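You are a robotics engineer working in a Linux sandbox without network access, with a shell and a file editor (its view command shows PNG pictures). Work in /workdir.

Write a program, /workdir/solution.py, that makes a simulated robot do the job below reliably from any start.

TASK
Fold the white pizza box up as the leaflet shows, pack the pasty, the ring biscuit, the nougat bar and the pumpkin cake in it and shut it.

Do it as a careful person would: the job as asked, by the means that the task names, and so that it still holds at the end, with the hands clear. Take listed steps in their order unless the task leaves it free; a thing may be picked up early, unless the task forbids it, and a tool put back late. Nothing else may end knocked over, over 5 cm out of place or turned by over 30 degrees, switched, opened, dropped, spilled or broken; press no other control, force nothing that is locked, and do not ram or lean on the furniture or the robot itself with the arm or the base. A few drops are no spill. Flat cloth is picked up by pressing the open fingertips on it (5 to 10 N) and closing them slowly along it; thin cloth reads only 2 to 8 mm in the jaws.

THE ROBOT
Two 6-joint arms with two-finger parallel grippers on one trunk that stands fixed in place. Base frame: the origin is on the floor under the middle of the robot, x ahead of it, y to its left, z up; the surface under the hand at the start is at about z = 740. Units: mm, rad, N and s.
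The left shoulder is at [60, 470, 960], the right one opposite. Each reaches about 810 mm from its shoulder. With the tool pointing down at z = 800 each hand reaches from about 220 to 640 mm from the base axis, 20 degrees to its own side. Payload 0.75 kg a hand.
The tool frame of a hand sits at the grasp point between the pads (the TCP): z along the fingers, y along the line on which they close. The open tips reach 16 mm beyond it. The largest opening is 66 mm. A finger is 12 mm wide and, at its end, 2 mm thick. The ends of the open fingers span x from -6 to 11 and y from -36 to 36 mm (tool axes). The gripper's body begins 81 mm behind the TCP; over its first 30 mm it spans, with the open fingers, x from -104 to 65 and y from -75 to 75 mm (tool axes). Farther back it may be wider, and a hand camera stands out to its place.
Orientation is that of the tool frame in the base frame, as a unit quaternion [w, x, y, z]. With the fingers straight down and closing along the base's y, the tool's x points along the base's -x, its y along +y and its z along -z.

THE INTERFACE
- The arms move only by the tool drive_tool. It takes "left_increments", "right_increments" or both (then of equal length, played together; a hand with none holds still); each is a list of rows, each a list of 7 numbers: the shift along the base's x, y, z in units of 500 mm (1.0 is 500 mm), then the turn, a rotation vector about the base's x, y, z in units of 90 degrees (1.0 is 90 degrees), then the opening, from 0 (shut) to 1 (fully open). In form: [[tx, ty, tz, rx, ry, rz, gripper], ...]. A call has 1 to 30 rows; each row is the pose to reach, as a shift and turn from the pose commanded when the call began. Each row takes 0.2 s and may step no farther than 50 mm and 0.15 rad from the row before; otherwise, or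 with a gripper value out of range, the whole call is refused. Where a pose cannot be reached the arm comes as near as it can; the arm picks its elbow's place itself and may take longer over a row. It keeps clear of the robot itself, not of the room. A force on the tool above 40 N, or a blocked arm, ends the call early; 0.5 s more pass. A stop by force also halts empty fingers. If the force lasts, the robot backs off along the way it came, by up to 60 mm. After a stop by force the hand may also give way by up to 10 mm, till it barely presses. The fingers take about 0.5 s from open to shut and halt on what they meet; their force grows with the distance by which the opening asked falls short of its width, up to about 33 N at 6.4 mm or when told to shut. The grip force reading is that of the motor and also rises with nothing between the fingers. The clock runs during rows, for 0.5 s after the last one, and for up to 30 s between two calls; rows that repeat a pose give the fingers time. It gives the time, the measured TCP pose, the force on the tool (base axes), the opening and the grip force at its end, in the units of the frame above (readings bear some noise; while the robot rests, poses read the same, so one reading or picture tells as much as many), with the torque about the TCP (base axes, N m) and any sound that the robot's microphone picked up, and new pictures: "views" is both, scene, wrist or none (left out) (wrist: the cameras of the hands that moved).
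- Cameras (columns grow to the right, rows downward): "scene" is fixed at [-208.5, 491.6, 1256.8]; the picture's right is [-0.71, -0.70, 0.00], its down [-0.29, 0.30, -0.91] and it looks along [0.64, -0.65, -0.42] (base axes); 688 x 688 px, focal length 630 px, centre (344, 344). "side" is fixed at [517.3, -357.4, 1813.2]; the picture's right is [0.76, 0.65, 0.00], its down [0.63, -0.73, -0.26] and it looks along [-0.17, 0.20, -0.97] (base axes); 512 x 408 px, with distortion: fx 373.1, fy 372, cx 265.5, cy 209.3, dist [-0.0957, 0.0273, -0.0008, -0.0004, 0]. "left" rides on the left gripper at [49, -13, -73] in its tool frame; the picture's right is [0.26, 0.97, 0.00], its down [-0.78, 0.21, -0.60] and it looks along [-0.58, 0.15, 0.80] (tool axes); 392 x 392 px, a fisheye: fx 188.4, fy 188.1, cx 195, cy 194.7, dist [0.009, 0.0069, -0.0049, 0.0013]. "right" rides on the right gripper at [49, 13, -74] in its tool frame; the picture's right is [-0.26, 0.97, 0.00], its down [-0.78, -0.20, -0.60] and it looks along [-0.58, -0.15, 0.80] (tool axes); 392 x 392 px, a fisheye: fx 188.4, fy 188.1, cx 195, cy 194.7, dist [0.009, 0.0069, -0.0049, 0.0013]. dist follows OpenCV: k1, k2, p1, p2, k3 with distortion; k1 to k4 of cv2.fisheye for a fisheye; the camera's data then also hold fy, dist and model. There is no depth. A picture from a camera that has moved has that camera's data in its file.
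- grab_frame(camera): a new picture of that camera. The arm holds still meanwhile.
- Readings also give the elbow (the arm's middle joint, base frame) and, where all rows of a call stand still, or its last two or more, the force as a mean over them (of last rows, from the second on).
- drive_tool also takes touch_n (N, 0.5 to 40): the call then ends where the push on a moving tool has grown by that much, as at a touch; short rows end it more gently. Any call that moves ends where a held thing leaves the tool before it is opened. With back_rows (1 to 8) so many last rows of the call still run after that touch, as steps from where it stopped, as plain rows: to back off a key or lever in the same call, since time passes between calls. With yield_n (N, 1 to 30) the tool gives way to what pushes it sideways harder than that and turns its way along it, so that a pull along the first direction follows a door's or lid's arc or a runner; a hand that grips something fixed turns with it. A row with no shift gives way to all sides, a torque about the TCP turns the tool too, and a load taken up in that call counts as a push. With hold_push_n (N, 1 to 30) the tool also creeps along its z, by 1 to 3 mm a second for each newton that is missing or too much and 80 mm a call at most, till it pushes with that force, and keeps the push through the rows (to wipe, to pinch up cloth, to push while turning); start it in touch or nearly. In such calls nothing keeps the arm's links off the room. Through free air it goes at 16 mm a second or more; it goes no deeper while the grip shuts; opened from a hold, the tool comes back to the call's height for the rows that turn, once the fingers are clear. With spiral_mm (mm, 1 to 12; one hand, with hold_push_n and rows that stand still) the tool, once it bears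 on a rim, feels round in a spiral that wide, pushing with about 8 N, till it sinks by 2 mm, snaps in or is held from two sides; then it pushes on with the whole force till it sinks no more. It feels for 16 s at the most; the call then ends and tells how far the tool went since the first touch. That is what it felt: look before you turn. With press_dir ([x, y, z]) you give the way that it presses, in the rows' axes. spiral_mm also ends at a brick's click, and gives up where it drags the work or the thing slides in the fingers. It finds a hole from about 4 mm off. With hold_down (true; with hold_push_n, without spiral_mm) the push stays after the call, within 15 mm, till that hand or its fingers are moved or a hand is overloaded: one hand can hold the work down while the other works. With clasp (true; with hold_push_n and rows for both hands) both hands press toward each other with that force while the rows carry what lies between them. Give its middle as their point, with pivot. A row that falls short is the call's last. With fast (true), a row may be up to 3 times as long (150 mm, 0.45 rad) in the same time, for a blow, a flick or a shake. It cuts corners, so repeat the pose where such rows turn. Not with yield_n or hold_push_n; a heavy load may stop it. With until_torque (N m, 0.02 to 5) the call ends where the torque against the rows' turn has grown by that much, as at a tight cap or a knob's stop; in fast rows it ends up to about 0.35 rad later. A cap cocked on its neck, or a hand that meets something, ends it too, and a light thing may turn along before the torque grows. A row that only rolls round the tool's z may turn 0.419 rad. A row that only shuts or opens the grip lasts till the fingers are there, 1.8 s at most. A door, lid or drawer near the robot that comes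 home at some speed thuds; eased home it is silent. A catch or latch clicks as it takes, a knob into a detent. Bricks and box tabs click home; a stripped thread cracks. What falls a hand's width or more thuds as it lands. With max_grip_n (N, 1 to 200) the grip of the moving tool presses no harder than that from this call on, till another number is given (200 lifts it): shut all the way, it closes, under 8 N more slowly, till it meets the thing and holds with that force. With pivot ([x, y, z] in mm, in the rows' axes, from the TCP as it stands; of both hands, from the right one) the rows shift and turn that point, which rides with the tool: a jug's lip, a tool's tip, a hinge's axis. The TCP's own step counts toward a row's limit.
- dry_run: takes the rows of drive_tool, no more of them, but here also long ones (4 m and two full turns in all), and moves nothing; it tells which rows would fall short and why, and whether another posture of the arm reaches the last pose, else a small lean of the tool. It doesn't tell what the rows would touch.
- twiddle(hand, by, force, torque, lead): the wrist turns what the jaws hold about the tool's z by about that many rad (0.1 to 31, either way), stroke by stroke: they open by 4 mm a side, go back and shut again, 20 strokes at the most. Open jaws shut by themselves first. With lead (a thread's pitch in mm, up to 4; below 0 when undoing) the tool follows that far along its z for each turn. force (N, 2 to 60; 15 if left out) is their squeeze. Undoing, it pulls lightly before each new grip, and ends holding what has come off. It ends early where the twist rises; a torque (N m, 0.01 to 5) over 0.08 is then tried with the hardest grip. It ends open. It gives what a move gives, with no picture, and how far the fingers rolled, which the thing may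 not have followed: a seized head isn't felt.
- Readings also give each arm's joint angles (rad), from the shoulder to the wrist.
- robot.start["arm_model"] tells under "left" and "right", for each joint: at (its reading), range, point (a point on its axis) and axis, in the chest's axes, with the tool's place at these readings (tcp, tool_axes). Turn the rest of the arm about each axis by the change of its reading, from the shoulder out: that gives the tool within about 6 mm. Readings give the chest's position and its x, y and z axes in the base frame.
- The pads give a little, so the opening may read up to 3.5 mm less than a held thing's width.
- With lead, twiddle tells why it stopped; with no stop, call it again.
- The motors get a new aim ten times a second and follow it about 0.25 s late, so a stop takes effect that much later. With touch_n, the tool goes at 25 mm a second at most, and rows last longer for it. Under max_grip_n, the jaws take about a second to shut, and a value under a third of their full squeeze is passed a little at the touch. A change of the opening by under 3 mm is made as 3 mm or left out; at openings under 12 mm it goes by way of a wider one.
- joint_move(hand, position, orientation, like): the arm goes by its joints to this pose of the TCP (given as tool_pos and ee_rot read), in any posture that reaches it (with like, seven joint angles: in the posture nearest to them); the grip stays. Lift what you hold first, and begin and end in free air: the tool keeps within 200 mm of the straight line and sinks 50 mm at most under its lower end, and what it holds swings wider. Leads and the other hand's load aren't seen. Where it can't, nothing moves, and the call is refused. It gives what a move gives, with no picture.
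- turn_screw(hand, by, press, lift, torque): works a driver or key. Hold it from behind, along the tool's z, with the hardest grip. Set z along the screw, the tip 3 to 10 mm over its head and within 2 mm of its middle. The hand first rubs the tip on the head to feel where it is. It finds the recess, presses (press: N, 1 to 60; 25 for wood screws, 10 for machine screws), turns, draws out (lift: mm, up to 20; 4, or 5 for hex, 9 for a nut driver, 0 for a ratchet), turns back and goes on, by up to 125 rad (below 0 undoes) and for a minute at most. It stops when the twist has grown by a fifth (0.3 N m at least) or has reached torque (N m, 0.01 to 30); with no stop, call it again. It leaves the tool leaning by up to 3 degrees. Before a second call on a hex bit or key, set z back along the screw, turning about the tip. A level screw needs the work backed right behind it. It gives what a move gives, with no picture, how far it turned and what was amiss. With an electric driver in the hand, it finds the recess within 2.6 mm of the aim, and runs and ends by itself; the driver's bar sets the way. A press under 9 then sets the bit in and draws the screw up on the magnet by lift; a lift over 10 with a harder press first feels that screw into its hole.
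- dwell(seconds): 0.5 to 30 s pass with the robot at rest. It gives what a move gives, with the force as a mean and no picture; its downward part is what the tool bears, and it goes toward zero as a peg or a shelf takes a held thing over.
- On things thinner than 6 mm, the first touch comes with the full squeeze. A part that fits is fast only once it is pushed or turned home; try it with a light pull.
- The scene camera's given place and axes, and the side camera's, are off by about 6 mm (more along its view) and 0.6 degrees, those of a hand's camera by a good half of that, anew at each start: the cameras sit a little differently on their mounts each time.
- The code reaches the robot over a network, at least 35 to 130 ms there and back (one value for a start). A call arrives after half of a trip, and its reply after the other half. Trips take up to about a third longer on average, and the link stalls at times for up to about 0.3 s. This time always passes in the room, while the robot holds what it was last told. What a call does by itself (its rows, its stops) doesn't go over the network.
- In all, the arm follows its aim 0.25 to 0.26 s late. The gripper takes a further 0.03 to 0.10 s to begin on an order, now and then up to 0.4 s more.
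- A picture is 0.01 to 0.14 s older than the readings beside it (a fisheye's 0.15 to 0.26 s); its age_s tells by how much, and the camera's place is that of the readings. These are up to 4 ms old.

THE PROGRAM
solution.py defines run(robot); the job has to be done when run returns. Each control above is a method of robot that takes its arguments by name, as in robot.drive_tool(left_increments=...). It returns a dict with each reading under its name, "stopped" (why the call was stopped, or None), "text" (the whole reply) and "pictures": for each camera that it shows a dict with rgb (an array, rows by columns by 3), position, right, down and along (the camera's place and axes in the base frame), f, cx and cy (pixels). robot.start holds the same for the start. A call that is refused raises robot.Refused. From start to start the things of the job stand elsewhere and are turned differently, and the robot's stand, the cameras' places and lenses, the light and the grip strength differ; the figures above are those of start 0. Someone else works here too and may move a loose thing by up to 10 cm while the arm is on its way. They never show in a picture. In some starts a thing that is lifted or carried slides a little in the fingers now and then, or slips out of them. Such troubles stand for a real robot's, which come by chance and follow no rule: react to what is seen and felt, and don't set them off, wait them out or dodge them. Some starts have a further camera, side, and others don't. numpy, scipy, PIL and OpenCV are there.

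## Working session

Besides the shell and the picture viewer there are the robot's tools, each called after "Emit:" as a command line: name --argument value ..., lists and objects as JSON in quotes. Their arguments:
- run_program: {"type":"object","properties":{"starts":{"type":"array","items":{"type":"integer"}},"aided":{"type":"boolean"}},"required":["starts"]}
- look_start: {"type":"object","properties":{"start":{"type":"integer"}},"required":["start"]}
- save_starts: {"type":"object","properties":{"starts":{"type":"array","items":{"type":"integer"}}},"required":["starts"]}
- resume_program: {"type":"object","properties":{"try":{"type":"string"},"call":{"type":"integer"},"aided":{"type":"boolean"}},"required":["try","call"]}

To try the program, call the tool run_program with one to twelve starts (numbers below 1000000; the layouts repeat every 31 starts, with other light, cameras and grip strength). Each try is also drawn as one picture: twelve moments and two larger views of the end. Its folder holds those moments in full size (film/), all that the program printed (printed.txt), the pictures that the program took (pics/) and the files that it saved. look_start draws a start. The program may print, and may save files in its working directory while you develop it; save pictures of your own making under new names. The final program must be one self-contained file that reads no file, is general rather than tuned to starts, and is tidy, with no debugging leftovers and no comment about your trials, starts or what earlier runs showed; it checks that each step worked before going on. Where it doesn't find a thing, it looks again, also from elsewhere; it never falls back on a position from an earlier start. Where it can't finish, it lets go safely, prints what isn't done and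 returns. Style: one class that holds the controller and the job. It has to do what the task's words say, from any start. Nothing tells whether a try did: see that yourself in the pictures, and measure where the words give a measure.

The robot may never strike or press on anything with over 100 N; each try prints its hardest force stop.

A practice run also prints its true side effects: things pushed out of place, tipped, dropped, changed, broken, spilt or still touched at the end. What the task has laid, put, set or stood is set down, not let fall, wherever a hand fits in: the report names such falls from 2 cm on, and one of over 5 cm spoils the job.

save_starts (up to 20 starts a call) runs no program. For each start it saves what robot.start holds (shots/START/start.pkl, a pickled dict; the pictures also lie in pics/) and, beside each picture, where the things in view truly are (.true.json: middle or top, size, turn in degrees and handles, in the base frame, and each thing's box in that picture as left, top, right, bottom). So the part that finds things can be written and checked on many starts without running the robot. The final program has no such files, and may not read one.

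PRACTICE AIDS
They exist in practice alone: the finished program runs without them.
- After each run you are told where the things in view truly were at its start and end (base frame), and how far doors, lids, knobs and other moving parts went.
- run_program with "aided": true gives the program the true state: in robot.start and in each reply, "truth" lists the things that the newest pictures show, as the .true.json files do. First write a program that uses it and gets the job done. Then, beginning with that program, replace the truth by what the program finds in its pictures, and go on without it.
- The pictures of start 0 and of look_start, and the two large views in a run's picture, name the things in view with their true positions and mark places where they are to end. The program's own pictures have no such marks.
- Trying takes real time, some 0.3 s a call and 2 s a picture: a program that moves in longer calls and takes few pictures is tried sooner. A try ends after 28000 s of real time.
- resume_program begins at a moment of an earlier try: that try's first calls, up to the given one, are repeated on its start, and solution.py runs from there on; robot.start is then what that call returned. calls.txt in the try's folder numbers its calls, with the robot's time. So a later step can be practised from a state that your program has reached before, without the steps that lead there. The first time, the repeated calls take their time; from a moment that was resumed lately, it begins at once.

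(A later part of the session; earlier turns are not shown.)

View /workdir/dev/m1.png

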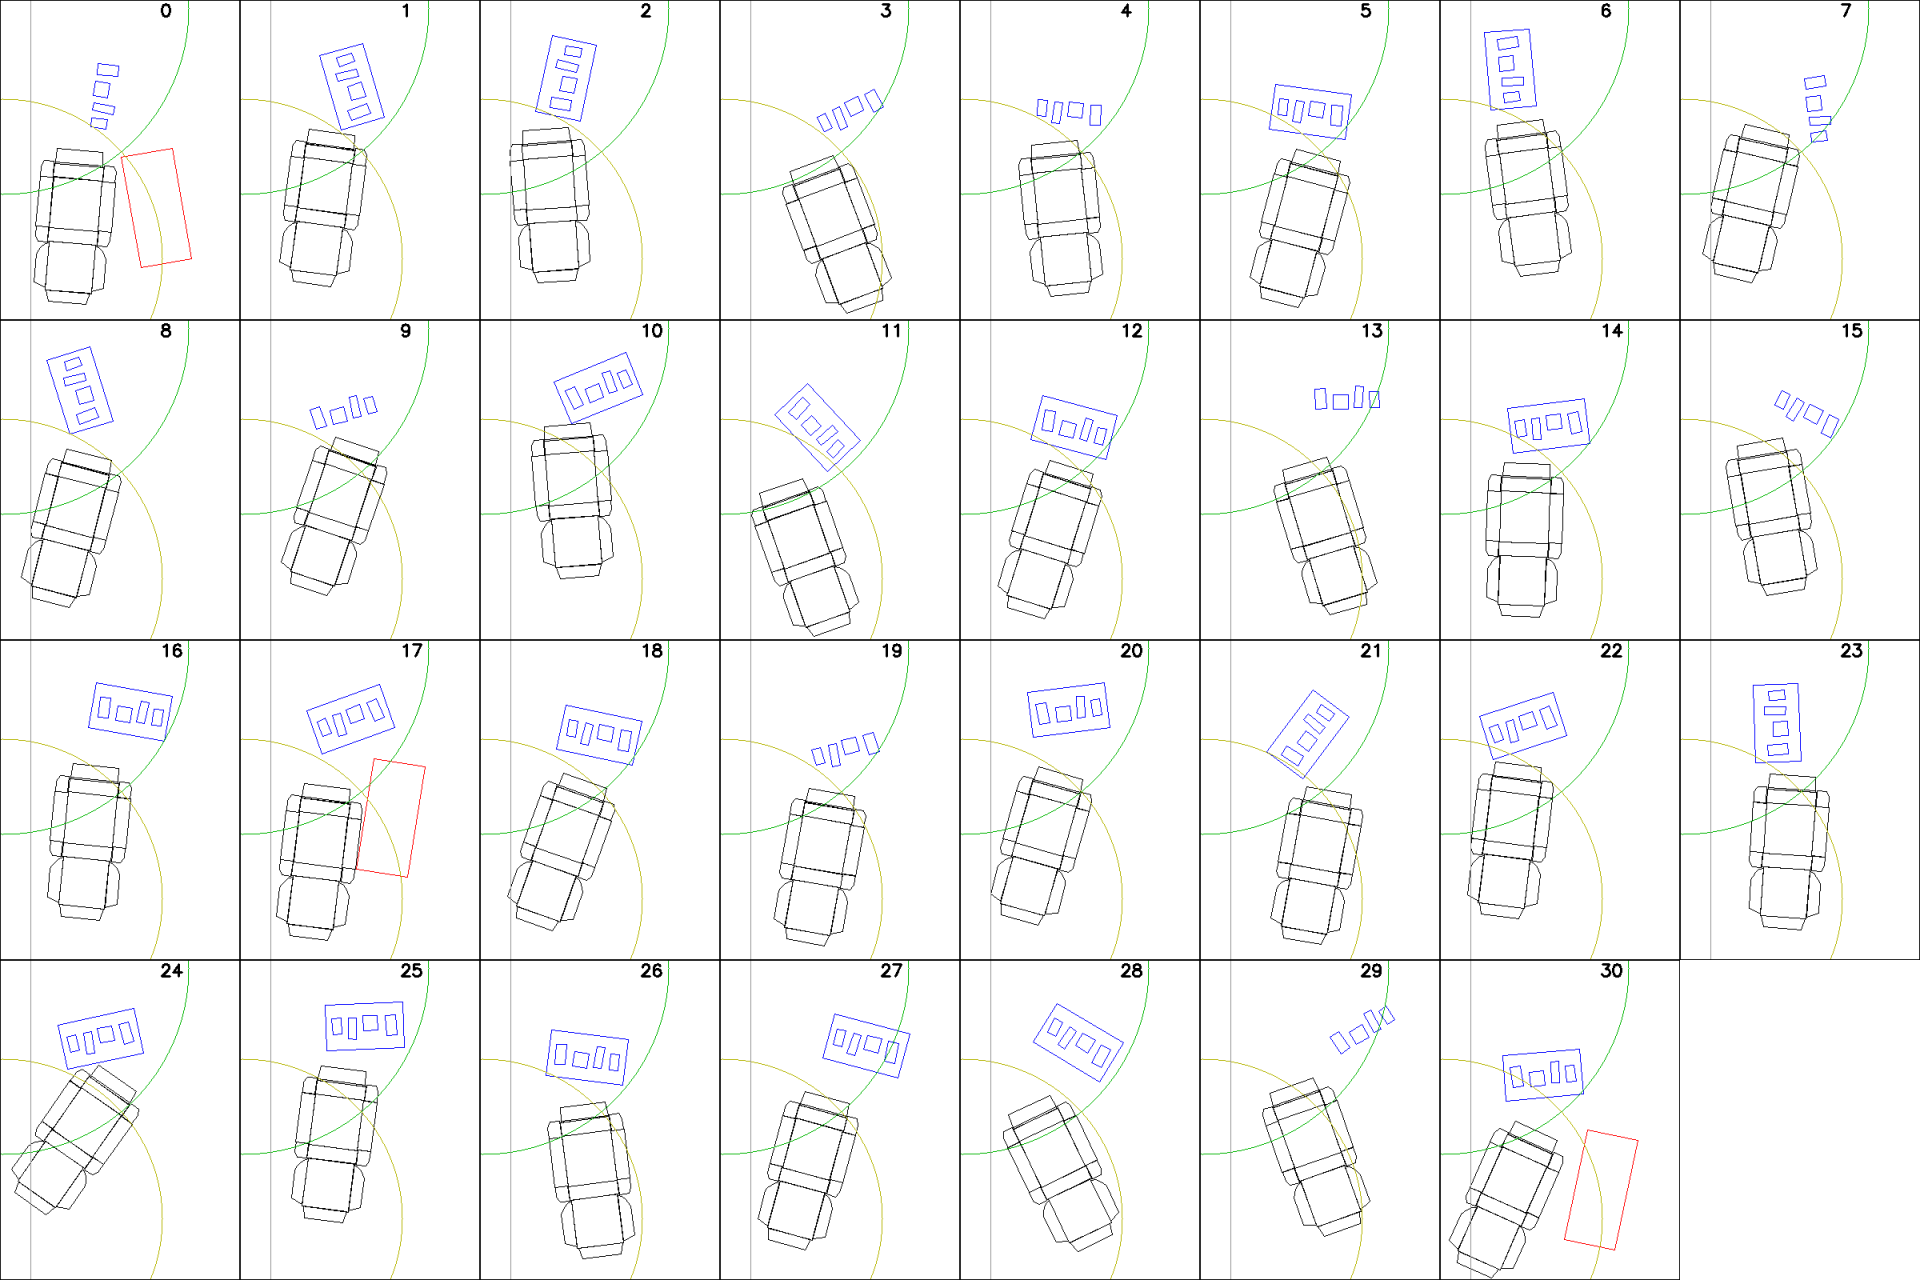

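```bash
cd /workdir; ls; ls dev; wc -l dev/p_*.py dev/har.py; cat dev/build.sh; cat dev/har.py
```

```text
dev
pics
runs
shots
solution.py
start0
__pycache__
base.py
build.sh
cam.py
ctl.py
exp.py
geo.py
har.py
id_004_start1.pkl
id_004_start4.pkl
kin.py
l1.png
lay.py
m1.png
m2.png
m3.png
mont.py
o.sh
ops.py
p_ctl.py
p_geo.py
p_job.py
p_see.py
packer.py
show.py
summ.py
t1.py
t2.py
t3.py
t4.py
t5.py
t6.py
t7.py
t8.py
v.py
  181 dev/p_ctl.py
  441 dev/p_geo.py
  303 dev/p_job.py
  114 dev/p_see.py
   67 dev/har.py
 1106 total
#!/bin/bash
cd /workdir/dev; cat p_geo.py p_ctl.py p_see.py p_job.py > packer.py; python3 -c "import packer"
"""dev harness round packer.Packer"""
from packer import *
import packer,pickle,time,traceback,base
np.set_printoptions(precision=1,suppress=True,linewidth=200)
OUTF=None
def say(*a):
    global OUTF
    if OUTF is None: OUTF=open('out.txt','w')
    print(*a,file=OUTF,flush=True)
SHORT={'left side':'Ls','right side':'Rs','left front ear':'Lf','right front ear':'Rf','left back ear':'Lb','right back ear':'Rb','front wall':'F','wall top':'A','inner wall':'B','back wall':'K','lid':'L','left lid wing':'Lw','right lid wing':'Rw','lid flap':'P'}
class Dev(Packer):
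    show=();snap=True;heard=''
    def __init__(s,robot,state=None):
        Dev.last=s;s.truth={};s.n=0;s.log=[];s.states={}
        if state:
            s.robot=robot;s.now={};s.unsure=set();s.__dict__.update(pickle.load(open(f'/workdir/runs/{state[0]}/states.pkl','rb'))[state[1]]);s.note(robot.start)
        else: super().__init__(robot)
    def note(s,r):
        super().note(r)
        for t in r.get('truth',[]): s.truth[t['name']]=t
        if 'truth' in r: s.fresh={t['name']:t for t in r['truth']}
    def call(s,control,**k):
        r=super().call(control,**k);s.n+=1
        if r.get('stopped'): say('STOP',s.n,r['stopped'][:200])
        for l in r.get('text','').split('\n'):
            if 'short' in l or 'reach' in l or 'sound' in l or 'hear' in l or 'microphone' in l: say('TEXT',s.n,l[:200])
        return r
    def picture(s,name):
        p,c=super().picture(name)
        s.log.append(dict(name=name,p=p,cam=c,n=s.n,q={h:s.joints(h) for h in SIGN},tool={h:s.tool(h) for h in SIGN},gap={h:s.gap(h) for h in SIGN},truth=dict(s.truth),box=s.box,angles=dict(s.angles)));return p,c
    def mark(s,tag):
        s.states[s.n]=pickle.loads(pickle.dumps({k:v for k,v in s.__dict__.items() if k not in('robot','log','states','show')}));say('MARK',tag,s.n,'t',s.now['t'])
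    def tangles(s): return {n[16:]:t['now'] for n,t in s.truth.items() if 'now' in t}
    def tbox(s):
        F=getattr(s,'fresh',s.truth);W='white pizza box'
        if W not in F: return base.true_box(s.truth)
        b=F[W];a=rad((b['yaw'])%360-180);P=[[0,0]];Q=[b['centre'][:2]]
        for n,(par,pt,ax,_) in PANELS.items():
            t=F.get(W+' '+n)
            if t and (par=='base' or (abs(t['pivot'][2]-741)<.5 and n in('lid','lid flap','wall top','inner wall'))): P.append(pt);Q.append(t['pivot'][:2])
        P=np.array(P,float);Q=np.array(Q,float);p=P-P.mean(0);q=(Q-Q.mean(0))@rz(a)[:2,:2]
        a+=(p[:,0]*q[:,1]-p[:,1]*q[:,0]).sum()/((p*p).sum()+57**2)
        return pose(rz(a),[*(Q.mean(0)-rz(a)[:2,:2]@P.mean(0)),TABLE])
    def st(s,tag,hand='right',K=np.eye(4),flip=None):
        if 'white pizza box' not in s.truth: return say(tag,s.gap(hand),s.now[hand+'_force'])
        b=s.tbox();A=s.tangles();T=inv(b@K)@s.tool(hand);g=s.gap(hand);a,c=sorted([apply(T,TIP+[0,k*g/2,0]) for k in(1,-1)],key=lambda p:p[0])
        say(tag,a,c,'g',g,s.now[hand+'_grip_force'],'F',np.round(s.now[hand+'_force']),' '.join(f'{v}{A.get(k,0):.0f}'+'?'*('white pizza box '+k not in s.fresh) for k,v in SHORT.items() if v in s.show),'box',b[:2,3],round(heading(b)))
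    def locate(s,*a,**k):
        if a and a[0] in SIGN and s.snap: s.picture(a[0])
        s.box=s.tbox();s.angles.update(s.tangles())
    def tell(s,tag,hand,name): s.st(tag,hand,crease(name))
    def save(s): pickle.dump(s.log,open('log.pkl','wb'));pickle.dump(s.states,open('states.pkl','wb'))
def main(f):
    def run(robot):
        try: f(robot)
        except Exception: say(traceback.format_exc()[-600:])
        finally: Dev.last.save()
    return run
def adopt(robot,state):
    """a Dev from a state of the old framework (start 1, true gauge)"""
    import ctl
    c=Dev(robot,('036_start1',48));G=c.tbox0=base.true_box(pickle.load(open('/workdir/runs/036_start1/states.pkl','rb'))[48]['truth'])@inv(c.box)
    d=pickle.load(open(f'/workdir/runs/{state[0]}/states.pkl','rb'))[state[1]]
    c.truth=d['truth'];c.now.update(d['r']);c.note(robot.start);c.n=d['n']
    for h in SIGN: c.errors[h][6:12]=untwist(G@twist(c.errors[h][6:12]))
    c.command['right']=d['cmd']['right'];c.opening['right']=d['g']['right'];c.aim['right']=c.tool('right');c.bias['right']=d['bias']['right']
    c.synchronise('left');c.box=c.tbox();return c
```

```bash
cd /workdir; cat dev/p_geo.py
```

```text
"""Folds the pizza box, packs the four foods in it and shuts it.

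Units are mm, N and s; angles of panels and of the hand's lean are in degrees. Poses are 4 x 4 matrices.
The box frame has its origin under the middle of the base, x toward the left side and y toward the front wall.
"""
import re
from functools import partial

import cv2
import numpy as np
from scipy.ndimage import map_coordinates
from scipy.optimize import least_squares
from scipy.spatial.transform import Rotation

rad, deg, norm = np.radians, np.degrees, np.linalg.norm
TABLE = 740.0
DOWN = np.diag([-1.0, 1.0, -1.0])


# ---------------------------------------------------------------- geometry

def rx(a):
    return np.array([[1, 0, 0], [0, np.cos(a), -np.sin(a)], [0, np.sin(a), np.cos(a)]])


def ry(a):
    return np.array([[np.cos(a), 0, np.sin(a)], [0, 1, 0], [-np.sin(a), 0, np.cos(a)]])


def rz(a):
    return np.array([[np.cos(a), -np.sin(a), 0], [np.sin(a), np.cos(a), 0], [0, 0, 1]])


def rexp(vector):
    return cv2.Rodrigues(np.array(vector, float))[0]


def rlog(R):
    return Rotation.from_matrix(R).as_rotvec()


def pose(R=np.eye(3), p=(0, 0, 0)):
    T = np.eye(4)
    T[:3, :3], T[:3, 3] = R, p
    return T


def planar(x, y, angle, z=0.0):
    return pose(rz(rad(angle)), [x, y, z])


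def heading(T):
    return deg(np.arctan2(T[1, 0], T[0, 0]))


def twist(x):
    """The pose of a shift x[:3] and a turn x[3:6]."""
    return pose(rexp(x[3:6]), x[:3])


def untwist(T):
    return np.r_[T[:3, 3], rlog(T[:3, :3])]


def inv(T):
    return pose(T[:3, :3].T, -T[:3, :3].T @ T[:3, 3])


def apply(T, points):
    return np.asarray(points, float) @ T[:3, :3].T + T[:3, 3]


def unit(v):
    return np.asarray(v, float) / (norm(v, axis=-1, keepdims=True) + 1e-12)


def lifted(points, z):
    points = np.asarray(points, float)
    return np.concatenate([points, np.full(points.shape[:-1] + (1,), z)], -1)


def apart(A, B):
    """Distance and angle (rad) between two poses."""
    return norm(A[:3, 3] - B[:3, 3]), norm(rlog(B[:3, :3] @ A[:3, :3].T))


def blend(A, B, s):
    return pose(rexp(rlog(B[:3, :3] @ A[:3, :3].T) * s) @ A[:3, :3], A[:3, 3] + (B[:3, 3] - A[:3, 3]) * s)


def between(A, B, step, turn):
    """Poses from A (left out) to B in steps no longer than step and turn (rad)."""
    d, a = apart(A, B)
    n = int(max(d / step, a / turn)) + 1
    return [blend(A, B, i / n) for i in range(1, n + 1)]


# ---------------------------------------------------------------- arms

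SIGN = {'left': -1, 'right': 1}
OTHER = {'left': 'right', 'right': 'left'}
SHOULDER = {'left': np.array([60, 470, 960.0]), 'right': np.array([60, -470, 960.0])}
UPPER_ARM, FOREARM, HAND = np.array([59.55, 0, 300]), 300.0, 199.7
LIMITS = np.array([[-3.054, 3.054], [-1.815, 1.2217], [0.035, 3.106], [-3.054, 3.054], [-1.832, 2.199],
                   [-3.054, 3.054]])
BAND = np.array([3.5, 9.5, 9, 4, 5.5, 3]) * 1e-3      # rad by which friction makes each joint trail
SAG = np.array([0, 55, 23, 80, 85, 0]) * 1e-3         # rad of sag for each metre of the hand's lever
STIFFNESS = np.array([150, 210, 210, 100, 150, 100.0])  # N m / rad
# Spread of an arm's unknown errors: joint zeros, place of its base, place of its camera.
ARM_SPREAD = np.r_[[0.04] * 6, [3.0] * 3, [0.006] * 3, [3.5] * 3, [0.007] * 3]
TIP = np.array([2.5, 0, 16])                          # between the fingertips, in the tool frame
OPEN = 66.0
PRESS = 20.0                                          # N with which a fingertip holds the card down
# Corners of a finger in the tool frame, y counted outward from its pad's end.
FINGER = np.array([[x, y, z] for xs, ys, z in (((-2, 7), (0, 2), 16), ((-27, 27), (5, 24), -41),
                                               ((-27, 27), (5, 40), -70)) for x in xs for y in ys], float)


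def chain(hand, q):
    """Tool pose, and a point on and the direction of each joint's axis."""
    s = SIGN[hand]
    R1 = rz(s * q[0])
    R2 = R1 @ ry(q[1])
    R3 = R2 @ ry(q[2])
    R4 = R3 @ rz(s * q[3])
    R5 = R4 @ ry(q[4])
    elbow = SHOULDER[hand] + R2 @ UPPER_ARM
    wrist = elbow + R3[:, 2] * FOREARM
    points = np.array([SHOULDER[hand], SHOULDER[hand], elbow, wrist, wrist, wrist])
    axes = np.array([s * R1[:, 2], R1[:, 1], R1[:, 1], s * R3[:, 2], R4[:, 1], s * R5[:, 2]])
    return pose(R5 @ rz(s * q[5]), wrist + R5[:, 2] * HAND), points, axes


def forward(hand, q):
    return chain(hand, q)[0]


def jacobian(hand, q):
    T, points, axes = chain(hand, q)
    return np.cross(axes, T[:3, 3] - points).T


def levers(hand, q):
    """The lever (m) of the hand's weight about each joint."""
    T, points, axes = chain(hand, q)
    return (np.cross((T[:3, 3] + points[3]) / 2 - points, [0, 0, -1]) * axes).sum(1) / 1000


def inverse(hand, T):
    """Joint angles with the elbow up, or None where the pose is too far."""
    s = SIGN[hand]
    w = T[:3, 3] - T[:3, 2] * HAND - SHOULDER[hand]
    d, upper, bend = norm(w), norm(UPPER_ARM), np.arctan2(UPPER_ARM[0], UPPER_ARM[2])
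    if not 150 < d < upper + FOREARM:
        return None
    azimuth = np.arctan2(w[1], w[0])
    q1 = np.arctan2(np.hypot(w[0], w[1]), w[2]) - np.arccos((upper**2 + d**2 - FOREARM**2) / (2 * upper * d)) - bend
    q2 = np.pi - np.arccos((upper**2 + FOREARM**2 - d**2) / (2 * FOREARM * upper)) + bend
    M = (rz(azimuth) @ ry(q1 + q2)).T @ T[:3, :3]
    return np.array([s * azimuth, q1, q2, s * np.arctan2(M[1, 2], M[0, 2]), np.arccos(np.clip(M[2, 2], -1, 1)),
                     s * np.arctan2(M[2, 1], -M[2, 0])])


def true_tool(hand, q, errors):
    return pose(rexp(errors[9:12]), errors[6:9]) @ forward(hand, q + errors[:6])


# ---------------------------------------------------------------- the blank

def mirrored(outline):
    return [(-u, v) for u, v in outline][::-1]


HALF_WIDTH, HALF_LENGTH, WALL, CARD = 91.3, 95.6, 50.8, 2.0
SIDE = [(HALF_WIDTH, -92.8), (142.1, -92.8), (142.1, 92.8), (HALF_WIDTH, 92.8)]
FRONT_EAR = [(94, 92.8), (140.6, 92.8), (140.6, 132.5), (129.5, 153.2), (94, 153.2)]
BACK_EAR = [(94, -92.8), (94, -149.2), (129.5, -149.2), (140.6, -128.5), (140.6, -92.8)]
TABBED_EDGE = [(85.8, 201.4), (69, 201.4), (67, 203.7), (34, 203.7), (32, 201.4)]
WING = [(87.1, -151), (87.1, -322.5), (131, -305), (131, -197.4), (124.5, -183.5), (115, -169.5), (103, -157.5)]
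# Each panel of the flat blank: parent, a point on its crease, the crease's direction, outline (anticlockwise).
PANELS = {
    'base': (None, (0, 0), (1, 0), [(-HALF_WIDTH, -HALF_LENGTH), (HALF_WIDTH, -HALF_LENGTH),
                                    (HALF_WIDTH, HALF_LENGTH), (-HALF_WIDTH, HALF_LENGTH)]),
    'left side': ('base', (HALF_WIDTH, 0), (0, -1), SIDE),
    'right side': ('base', (-HALF_WIDTH, 0), (0, 1), mirrored(SIDE)),
    'left front ear': ('left side', (117, 92.8), (1, 0), FRONT_EAR),
    'right front ear': ('right side', (-117, 92.8), (1, 0), mirrored(FRONT_EAR)),
    'left back ear': ('left side', (117, -92.8), (-1, 0), BACK_EAR),
    'right back ear': ('right side', (-117, -92.8), (-1, 0), mirrored(BACK_EAR)),
    'front wall': ('base', (0, HALF_LENGTH), (1, 0),
                   [(-92.3, HALF_LENGTH), (92.3, HALF_LENGTH), (92.3, 146.3), (-92.3, 146.3)]),
    'wall top': ('front wall', (0, 146.3), (1, 0), [(-89.4, 146.3), (89.4, 146.3), (89.4, 152), (-89.4, 152)]),
    'inner wall': ('wall top', (0, 152), (1, 0), [(-89.4, 152), (89.4, 152)] + TABBED_EDGE + mirrored(TABBED_EDGE)),
    'back wall': ('base', (0, -HALF_LENGTH), (-1, 0),
                  [(-92.3, -146.3), (92.3, -146.3), (92.3, -HALF_LENGTH), (-92.3, -HALF_LENGTH)]),
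    'lid': ('back wall', (0, -146.3), (-1, 0), [(-87.1, -329), (87.1, -329), (87.1, -146.3), (-87.1, -146.3)]),
    'left lid wing': ('lid', (87.1, -237), (0, -1), WING),
    'right lid wing': ('lid', (-87.1, -237), (0, 1), mirrored(WING)),
    'lid flap': ('lid', (0, -329), (-1, 0), [(-71.6, -371), (71.6, -371), (83, -329), (-83, -329)]),
}


def panel_poses(angles):
    """Where each panel goes from its place in the flat blank, for these angles of the creases."""
    poses = {'base': np.eye(4)}
    for name, (parent, point, axis, _) in PANELS.items():
        if parent:
            R, p = rexp(lifted(axis, 0) * rad(angles.get(name, 0.0))), lifted(point, CARD / 2)
            poses[name] = poses[parent] @ pose(R, p - R @ p)
    return poses


def crease(name):
    """The frame of a panel's crease in the flat blank: x runs out along the panel, z up."""
    _, point, axis, _ = PANELS[name]
    return planar(*point, deg(np.arctan2(axis[0], -axis[1])))


def astride(x, y, z, lean, opening, turn, tilt=0.0):
    """Tool pose in a crease's frame with the inner fingertip at x, y, z and the other one outward of it.

    lean tips the hand inward, tilt along the crease; turn (1 or -1) picks the way round.
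    """
    R = rx(-rad(tilt)) @ ry(-rad(lean)) @ rz(rad(90 * turn)) @ DOWN
    return pose(R, np.array([x, y, z]) - R @ (TIP + [0, turn * opening / 2, 0]))


def abreast(x, y, z, lean, turn=1):
    """Tool pose in a crease's frame with both fingertips along the crease, about x, y, z; lean tips it outward."""
    R = ry(rad(lean)) @ rz(rad(90 - 90 * turn)) @ DOWN
    return pose(R, np.array([x, y, z]) - R @ TIP)


def springback(peak):
    """The angle at which a crease rests after it was bent so far."""
    return max(0.595 * (peak - 14.5), 0.0)


def pushing_gap(length, inside, angle, lean):
    """The opening at which the outer finger holds a panel at an angle, the inner one being so far inside its crease."""
    x, z = rz(-rad(lean))[:2, :2] @ [inside + length * np.cos(rad(angle)), length * np.sin(rad(angle))]
    return max(x - z * np.tan(rad(6)), (inside * np.sin(rad(angle)) + CARD / 2) / np.sin(rad(angle - lean)))


def along_outline(outline, step):
    """Points along a polygon, with its direction at each."""
    corners = np.array(outline, float)
    points, directions = [], []
    for a, b in zip(corners, np.roll(corners, -1, 0)):
        n = max(int(norm(b - a) / step), 1)
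        points += [a + (b - a) * (i + 0.5) / n for i in range(n)]
        directions += [unit(b - a)] * n
    return np.array(points), np.array(directions)


def dense(outline):
    corners = np.array(outline, float)
    return np.vstack([np.linspace(a, b, 8, endpoint=False) for a, b in zip(corners, np.roll(corners, -1, 0))])


RIMS = [along_outline(panel[3], 5.0) for panel in PANELS.values()]
RIM_PANEL = np.concatenate([[i] * len(points) for i, (points, _) in enumerate(RIMS)])
RIM_POINT, RIM_DIRECTION = (np.vstack(part) for part in zip(*RIMS))
FACES = {name: lifted(dense(panel[3]), CARD / 2) for name, panel in PANELS.items()}


# ---------------------------------------------------------------- pictures

def camera_pose(picture):
    u, _, v = np.linalg.svd(np.array([picture['right'], picture['down'], picture['along']], float).T)
    return pose(u @ v, picture['position'])


def project(picture, X):
    """Pixels of points given in the camera's frame."""
    if picture.get('model') == 'fisheye':
        k = picture['dist']
        r = np.hypot(X[..., 0], X[..., 1]) + 1e-9
        t = np.minimum(np.arctan2(r, X[..., 2]), 1.5)
        scale = t * np.polyval([k[3], k[2], k[1], k[0], 1], t * t) / r
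        x, y = X[..., 0] * scale, X[..., 1] * scale
    else:
        z = np.maximum(X[..., 2], 1.0)
        x, y = X[..., 0] / z, X[..., 1] / z
        if picture.get('model'):
            k1, k2, p1, p2, k3 = picture['dist']
            r2 = np.minimum(x * x + y * y, 1.5)
            scale = np.polyval([k3, k2, k1, 1], r2)
            x, y = (x * scale + 2 * p1 * x * y + p2 * (r2 + 2 * x * x),
                    y * scale + p1 * (r2 + 2 * y * y) + 2 * p2 * x * y)
    return np.stack([picture['f'] * x + picture['cx'], picture.get('fy', picture['f']) * y + picture['cy']], -1)


def in_view(picture, px, margin=6):
    rows, columns = picture['rgb'].shape[:2]
    ok = (px > margin).all(-1) & (px[..., 0] < columns - 1 - margin) & (px[..., 1] < rows - 1 - margin)
    if 'clear' in picture:
        ok &= map_coordinates(picture['clear'], [px[..., 1], px[..., 0]], order=0) > 0
    return ok


def clear_part(picture, tool, gap):
    """The part of a hand camera's picture that its own gripper doesn't hide; tool is in the camera's frame."""
    clear = np.zeros(picture['rgb'].shape[:2], np.uint8)
    cv2.circle(clear, (int(picture['cx']), int(picture['cy'])), 203, 1, -1)
    for side in (1, -1):
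        corners = FINGER * [1, side, 1] + [0, side * gap / 2, 0]
        edges = np.linspace(corners[:-4], corners[4:], 5).reshape(-1, 3)
        cv2.fillConvexPoly(clear, cv2.convexHull(np.int32(project(picture, apply(tool, edges)))), 0)
    rail = project(picture, apply(tool, [[0, y, -66] for y in np.linspace(-110, 110, 23)]))
    cv2.fillPoly(clear, [np.int32(np.vstack([rail, [[rail[-1, 0], 999], [rail[0, 0], 999]]]))], 0)
    return cv2.erode(clear, np.ones((7, 7), np.uint8))


def sample(image, px):
    return map_coordinates(image, [px[..., 1], px[..., 0]], order=1, mode='nearest')


def channels(picture):
    """Red, green and blue, lightly smoothed."""
    return np.moveaxis(cv2.GaussianBlur(picture['rgb'].astype(np.float32), (0, 0), 0.7), 2, 0)


def top_view(picture, camera, frame, xs, ys):
    """The picture laid on the x-y plane of a frame (rows follow ys), and where it shows that plane."""
    px = project(picture, apply(inv(camera) @ frame, lifted(np.dstack(np.meshgrid(xs, ys)), 0))).astype(np.float32)
    image = cv2.remap(picture['rgb'].astype(np.float32), px[..., 0], px[..., 1], cv2.INTER_LINEAR)
    return image, in_view(picture, px)


def box_mask(picture, T, angles, zoom=2):
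    """The box's silhouette, T being its pose in the camera's frame."""
    mask = np.zeros(np.array(picture['rgb'].shape[:2]) * zoom, np.uint8)
    for name, P in panel_poses(angles).items():
        px = (project(picture, apply(T @ P, FACES[name])) + 0.5) * zoom - 0.5
        cv2.fillPoly(mask, [np.int32(np.clip(px, -9000, 9000) * 8)], 1, shift=3)
    return mask


def rim_points(T, angles, panel, points):
    P = T @ np.array(list(panel_poses(angles).values()))
    return np.einsum('nij,nj->ni', P[panel, :3, :3], points) + P[panel, :3, 3]


def silhouette(picture, T, angles):
    """Points of the panels' rims that lie on the silhouette: panel, place in the blank, pixel, outward normal."""
    eyes = np.array([inv(T @ P)[2, 3] for P in panel_poses(angles).values()])
    points = np.c_[RIM_POINT, np.where(eyes[RIM_PANEL] > 1, CARD - 0.3, 0.3)]
    seen = rim_points(T, angles, RIM_PANEL, points)
    px = project(picture, seen)
    ahead = project(picture, rim_points(T, angles, RIM_PANEL, points + lifted(RIM_DIRECTION, 0))) - px
    normal = unit(np.c_[ahead[:, 1], -ahead[:, 0]])
    mask = box_mask(picture, T, angles).astype(np.float32)
    cover = sample(mask, (px[:, None] + normal[:, None] * np.array([-6, -4, -2, 2, 4, 6])[:, None] + 0.25) * 2)
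    before, behind = cover[:, :3].mean(1), cover[:, 3:].mean(1)
    normal *= np.sign(before - behind)[:, None]
    spaced = np.diff(np.floor(np.cumsum(norm(ahead, axis=1)) * 2), prepend=-1) > 0
    steep = unit(seen) @ T[:3, 2] < -0.36
    ok = (np.abs(before - behind) > 0.9) & in_view(picture, px) & spaced & steep
    return RIM_PANEL[ok], points[ok], px[ok], normal[ok]


def card_edges(red, blue, px, normal, reach):
    """Along each normal, the offset of the clearest step from white card to table, and whether there is one."""
    s = np.arange(-reach - 4, reach + 4.01, 0.5)
    line = px[:, None] + normal[:, None] * s[None, :, None]
    r, b = sample(red, line), sample(blue, line)
    whiteness = b / (r + 8)
    fall = b[:, 2:-6] - b[:, 6:-2]
    likely = (r[:, 8:] > 0.4 * r[:, :-8]) & (r[:, 8:] > 50) & (whiteness[:, :-8] > whiteness[:, 8:] + 0.06)
    score = fall * likely * (1 - 0.3 * np.abs(s[4:-4]) / reach)
    rows, best = np.arange(len(px))[:, None], 4 + np.argmax(score[:, 4:-4], 1)[:, None]
    near = np.arange(-3, 4)
    weight = np.maximum(fall[rows, best + near] - 0.4 * fall[rows, best], 0)
    offset = s[best[:, 0] + 4] + (weight * near * 0.5).sum(1) / (weight.sum(1) + 1e-6)
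    return offset, score[rows, best][:, 0] > 14


def fit_outline(picture, place, spread, reaches):
    """Fits the box's silhouette to a picture.

    place(x) gives the box's pose in the camera's frame and its angles; x starts at zero, with this spread.
    Returns x, its information matrix, the number of points that lie on an edge, and their share of all.
    """
    red, _, blue = channels(picture)
    spread = np.r_[spread, 0.4]                       # the last one: pixels by which glare widens the card
    x, information, hits, share = np.zeros(len(spread)), np.eye(len(spread)), 0, 0.0
    for reach in reaches:
        panel, points, px, normal = silhouette(picture, *place(x[:-1] * spread[:-1]))
        if len(px) < 20:
            break
        offset, found = card_edges(red, blue, px, normal, reach)
        target, tried = px + normal * offset[:, None], len(px)
        found &= in_view(picture, target)
        panel, points, target, normal = panel[found], points[found], target[found], normal[found]

        def misses(y):
            at = project(picture, rim_points(*place(y[:-1] * spread[:-1]), panel, points))
            return ((at - target) * normal).sum(1) + y[-1] * spread[-1]

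        miss = misses(x)
        J = np.array([misses(x + 0.02 * e) - miss for e in np.eye(len(x))]).T / 0.02
        step = np.zeros(len(x))
        for scale in np.maximum(reach * np.array([0.6, 0.4, 0.25, 0.17, 0.17, 0.17]), 0.5):
            weight = 1 / (1 + ((miss + J @ step) / scale) ** 2) / (0.6 + scale) ** 2
            information = J.T @ (J * weight[:, None])
            step = np.linalg.solve(information + np.eye(len(x)), -J.T @ (miss * weight) - x)
        x = x + step
        hits = int((np.abs(miss + J @ step) < 1).sum())
        share = hits / tried
    covariance = np.linalg.inv(information + np.diag([1e-6] * (len(x) - 1) + [1])) * np.outer(spread, spread)
    return x[:-1] * spread[:-1], covariance[:-1, :-1], hits, share


def box_candidates(picture, camera, angles, count=4):
    """Places on the table where the picture looks most like the box, best first."""
    cell = 8.0
    xs, ys = np.arange(-150, 1150, cell), np.arange(-1000, 600, cell)
    image, seen = top_view(picture, camera, planar(0, 0, 0, TABLE), xs, ys)
    seen &= image[..., 0] > 70
    if seen.sum() < 500:
        return []
    whiteness = image[..., 2] / (image[..., 0] + 8)
    low, high = np.percentile(whiteness[seen], [25, 95])
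    card = (np.clip(3 * (2 * whiteness - low - high) / (high - low + 0.05), -1, 1) * seen).astype(np.float32)
    shapes = [apply(P, FACES[name])[:, :2] for name, P in panel_poses(angles).items()]
    size, found = 53, []
    for angle in range(-60, 61, 4):
        inside = np.zeros((2 * size + 1,) * 2, np.uint8)
        for shape in shapes:
            cv2.fillPoly(inside, [np.int32((shape @ rz(rad(angle))[:2, :2].T / cell + size) * 8)], 1, shift=3)
        around = cv2.dilate(inside, np.ones((9, 9), np.uint8)) - inside
        score = cv2.filter2D(card, -1, np.float32(inside / inside.sum() - around / around.sum()),
                             borderType=cv2.BORDER_CONSTANT)
        row, column = np.unravel_index(np.argmax(score), score.shape)
        found.append((score[row, column], planar(xs[column], ys[row], angle, TABLE)))
    best = []
    for _, B in sorted(found, key=lambda item: -item[0]):
        if all(apart(B, other)[0] > 40 or apart(B, other)[1] > 0.12 for other in best):
            best.append(B)
    return best[:count]
```

```bash
cd /workdir; cat dev/p_ctl.py
```

```text
class Trouble(Exception):
    """A step can't be done or didn't work."""


class Packer:
    """Controls both arms and does the job."""

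    def __init__(self, robot):
        self.robot = robot
        self.now = {}                                     # the latest readings
        self.note(robot.start)
        self.errors = {hand: np.zeros(18) for hand in SIGN}
        self.mount = {hand: inv(self.read(hand)) @ camera_pose(robot.start['pictures'][hand]) for hand in SIGN}
        self.command = {hand: self.read(hand) for hand in SIGN}
        self.aim = {hand: self.read(hand) for hand in SIGN}
        self.opening = {hand: OPEN for hand in SIGN}
        self.drift = {hand: np.zeros(6) for hand in SIGN}  # which way each joint went last, -1 to 1
        self.bias = {hand: np.zeros(6) for hand in SIGN}
        self.unsure = set(SIGN)                           # hands whose commanded pose is known only roughly
        self.heard = ''
        self.box = None
        self.angles = {}

    # ------------------------------------------------------------ moving the arms

    def note(self, reply):
        self.now.update({key: value for key, value in reply.items() if key != 'pictures'})

    def call(self, control, **arguments):
        reply = getattr(self.robot, control)(**arguments)
        self.note(reply)
        self.heard += reply.get('heard') or ''
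        return reply

    def read(self, hand):
        w, x, y, z = self.now[hand + '_ee_rot']
        return pose(Rotation.from_quat([x, y, z, w]).as_matrix(), self.now[hand + '_tool_pos'])

    def gap(self, hand):
        return self.now[hand + '_finger_gap']

    def joints(self, hand):
        """The joint readings, refined by the finer reading of the tool's position."""
        q = np.delete(self.now[hand + '_joint angles'], 2)
        J, miss = jacobian(hand, q), self.now[hand + '_tool_pos'] - forward(hand, q)[:3, 3]
        return q + J.T @ np.linalg.solve(J @ J.T + 400 * np.eye(3), miss)

    def tool(self, hand):
        return true_tool(hand, self.joints(hand), self.errors[hand])

    def camera(self, hand):
        return self.tool(hand) @ self.mount[hand] @ twist(self.errors[hand][12:])

    def reach(self, hand, T):
        """Joint readings at which the tool truly is at T, or None."""
        errors = self.errors[hand]
        q = inverse(hand, inv(twist(errors[6:12])) @ T)
        if q is None:
            return None
        q -= errors[:6]
        return q if ((q > LIMITS[:, 0] + 0.05) & (q < LIMITS[:, 1] - 0.05)).all() and q[2] > 0.35 else None

    def solve(self, hand, T):
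        q = self.reach(hand, T)
        if q is None:
            raise Trouble(f'the {hand} hand can not reach {T[:3, 3].round()}')
        return q

    def strain(self, hand, path):
        """How far the wrist has to roll for a path; infinite where the arm can't follow it."""
        qs = [self.reach(hand, T) for T in path]
        if any(q is None for q in qs) or np.ptp([q[5] for q in qs]) > 3.3:
            return np.inf
        return max(abs(q[5]) for q in qs)

    def synchronise(self, hand):
        """Rises a little by a joint move, after which the commanded pose is known exactly."""
        T = planar(0, 0, 0, 10) @ self.read(hand)
        x, y, z, w = Rotation.from_matrix(T[:3, :3]).as_quat()
        self.call('joint_move', hand=hand, position=T[:3, 3].tolist(), orientation=[w, x, y, z],
                  like=list(self.now[hand + '_joint angles']))
        self.command[hand] = T
        self.aim[hand] = self.tool(hand)
        self.unsure.discard(hand)

    def drive(self, hand, commands, openings, **options):
        """Sends commanded poses as rows. Returns why it was stopped, or None.

        Card sliding out of the fingers stops a call too, but is no reason to give up the move.
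        """
        rows, last = [], self.command[hand]
        for T, opening in zip(commands, openings):
            rows += [(step, opening) for step in between(last, T, 45, 0.14)]
            last = T
        while rows:
            start, part = self.command[hand], rows[:30]
            increments = [[*((T[:3, 3] - start[:3, 3]) / 500), *(rlog(T[:3, :3] @ start[:3, :3].T) / (np.pi / 2)),
                           float(np.clip(opening / OPEN, 0, 1))] for T, opening in part]
            stopped = self.call('drive_tool', **{hand + '_increments': increments}, **options)['stopped']
            if not stopped:
                (self.command[hand], self.opening[hand]), rows = part[-1], rows[30:]
                continue
            row = re.search(r'row (\d+)', stopped)
            done = min(int(row[1]), len(part)) if row else len(part)
            self.opening[hand], kept = part[done - 1][1], self.command[OTHER[hand]]
            for each in SIGN if 'left the tool' in stopped else [hand]:
                self.command[each] = forward(each, self.joints(each) - SAG * levers(each, self.joints(each)))
                self.unsure.add(each)
            if 'left the tool' not in stopped:
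                return stopped
            if apart(kept, self.command[OTHER[hand]])[0] > 8:
                self.drive(OTHER[hand], [kept], [self.opening[OTHER[hand]]])
            last = rows[min(done, len(rows) - 1)]
            rows = [(T, last[1]) for T in between(self.command[hand], last[0], 45, 0.14)] + rows[done + 1:]
        return None

    def follow(self, hand, path, openings=None, press=None, onward=False, learn=False, **options):
        """Takes the tool along true poses, making up for the joints' sag and friction.

        press is the downward force for each pose (or one for all); onward starts from the last aim instead of
        from where the tool is; learn corrects later moves by how this one ended.
        """
        openings = [self.opening[hand]] * len(path) if openings is None else list(openings)
        previous = self.solve(hand, self.aim[hand]) if onward else self.joints(hand)
        commands, run = [], np.zeros(6)
        for T, force in zip(path, np.broadcast_to(0 if press is None else press, len(path))):
            q = self.solve(hand, T)
            step, previous = q - previous, q
            self.drift[hand] = np.clip(self.drift[hand] + step / 0.0012, -1, 1)
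            run = np.where(run * step < 0, 0, run) + step
            lever = levers(hand, q)
            band = (BAND + [0, 0.023 * lever[1], 0, 0, 0, 0]) * (1 if press is None else 0.7)
            aim = q - SAG * lever + self.bias[hand] - jacobian(hand, q)[2] * force / 1000 / STIFFNESS
            commands.append(forward(hand, aim + band * self.drift[hand]))
        self.aim[hand] = path[-1]
        if press is None:
            self.drift[hand] *= 0.3
            commands += [commands[-1], forward(hand, aim + band * self.drift[hand])]
            openings += openings[-1:] * 2
        stopped = self.drive(hand, commands, openings, **options)
        if learn and not stopped:
            self.bias[hand] += np.clip(q - self.joints(hand), -0.01, 0.01) * 0.6 * (np.abs(run) > 0.002)
        return stopped

    def line(self, hand, T, opening=None, step=25, hold=0, **options):
        start = self.aim[hand] if options.get('onward') else self.tool(hand)
        path = between(start, T, step, 0.09) + [T] * hold
        return self.follow(hand, path, None if opening is None else [opening] * len(path), **options)

    def settle(self, hand, T, tolerance=1.0):
        for _ in range(3):
            if norm((self.tool(hand) - T)[:2, 3]) > tolerance:
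                self.follow(hand, [T], learn=True)

    def travel(self, hand, T, opening=None, over=100):
        """Goes to T, crossing at least so high above the table."""
        here = self.tool(hand)
        opening = self.opening[hand] if opening is None else opening
        if norm((T - here)[:2, 3]) < 60 and apart(here, T)[1] < 0.6:
            stopped = self.line(hand, T, opening)
        else:
            first, last = here.copy(), T.copy()
            first[2, 3], last[2, 3] = max(here[2, 3], TABLE + over), max(T[2, 3], TABLE + over)
            q0 = self.reach(hand, first)
            q0, q1 = self.joints(hand) if q0 is None else q0, self.solve(hand, last)
            n = int(max(apart(first, last)[0] / 35, np.abs(q1 - q0).max() / 0.12)) + 1
            path = []
            for s in np.linspace(0, 1, n + 1):
                F = true_tool(hand, q0 + (q1 - q0) * s, self.errors[hand])
                level = planar(0, 0, 0, first[2, 3] + (last - first)[2, 3] * s - F[2, 3]) @ F
                path.append(F if self.reach(hand, level) is None else level)
            path = [blend(here, path[0], 0.5)] + path + [blend(last, T, 0.5), T]
            stopped = self.follow(hand, path, [self.opening[hand]] * 2 + [opening] * (len(path) - 2))
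        if stopped or apart(self.tool(hand), T)[0] > 15:
            self.synchronise(hand)
            raise Trouble(f'the {hand} hand was held up on its way')

    def park(self, hand):
        self.travel(hand, pose(DOWN, [330, -350 * SIGN[hand], TABLE + 230]), over=160)
```

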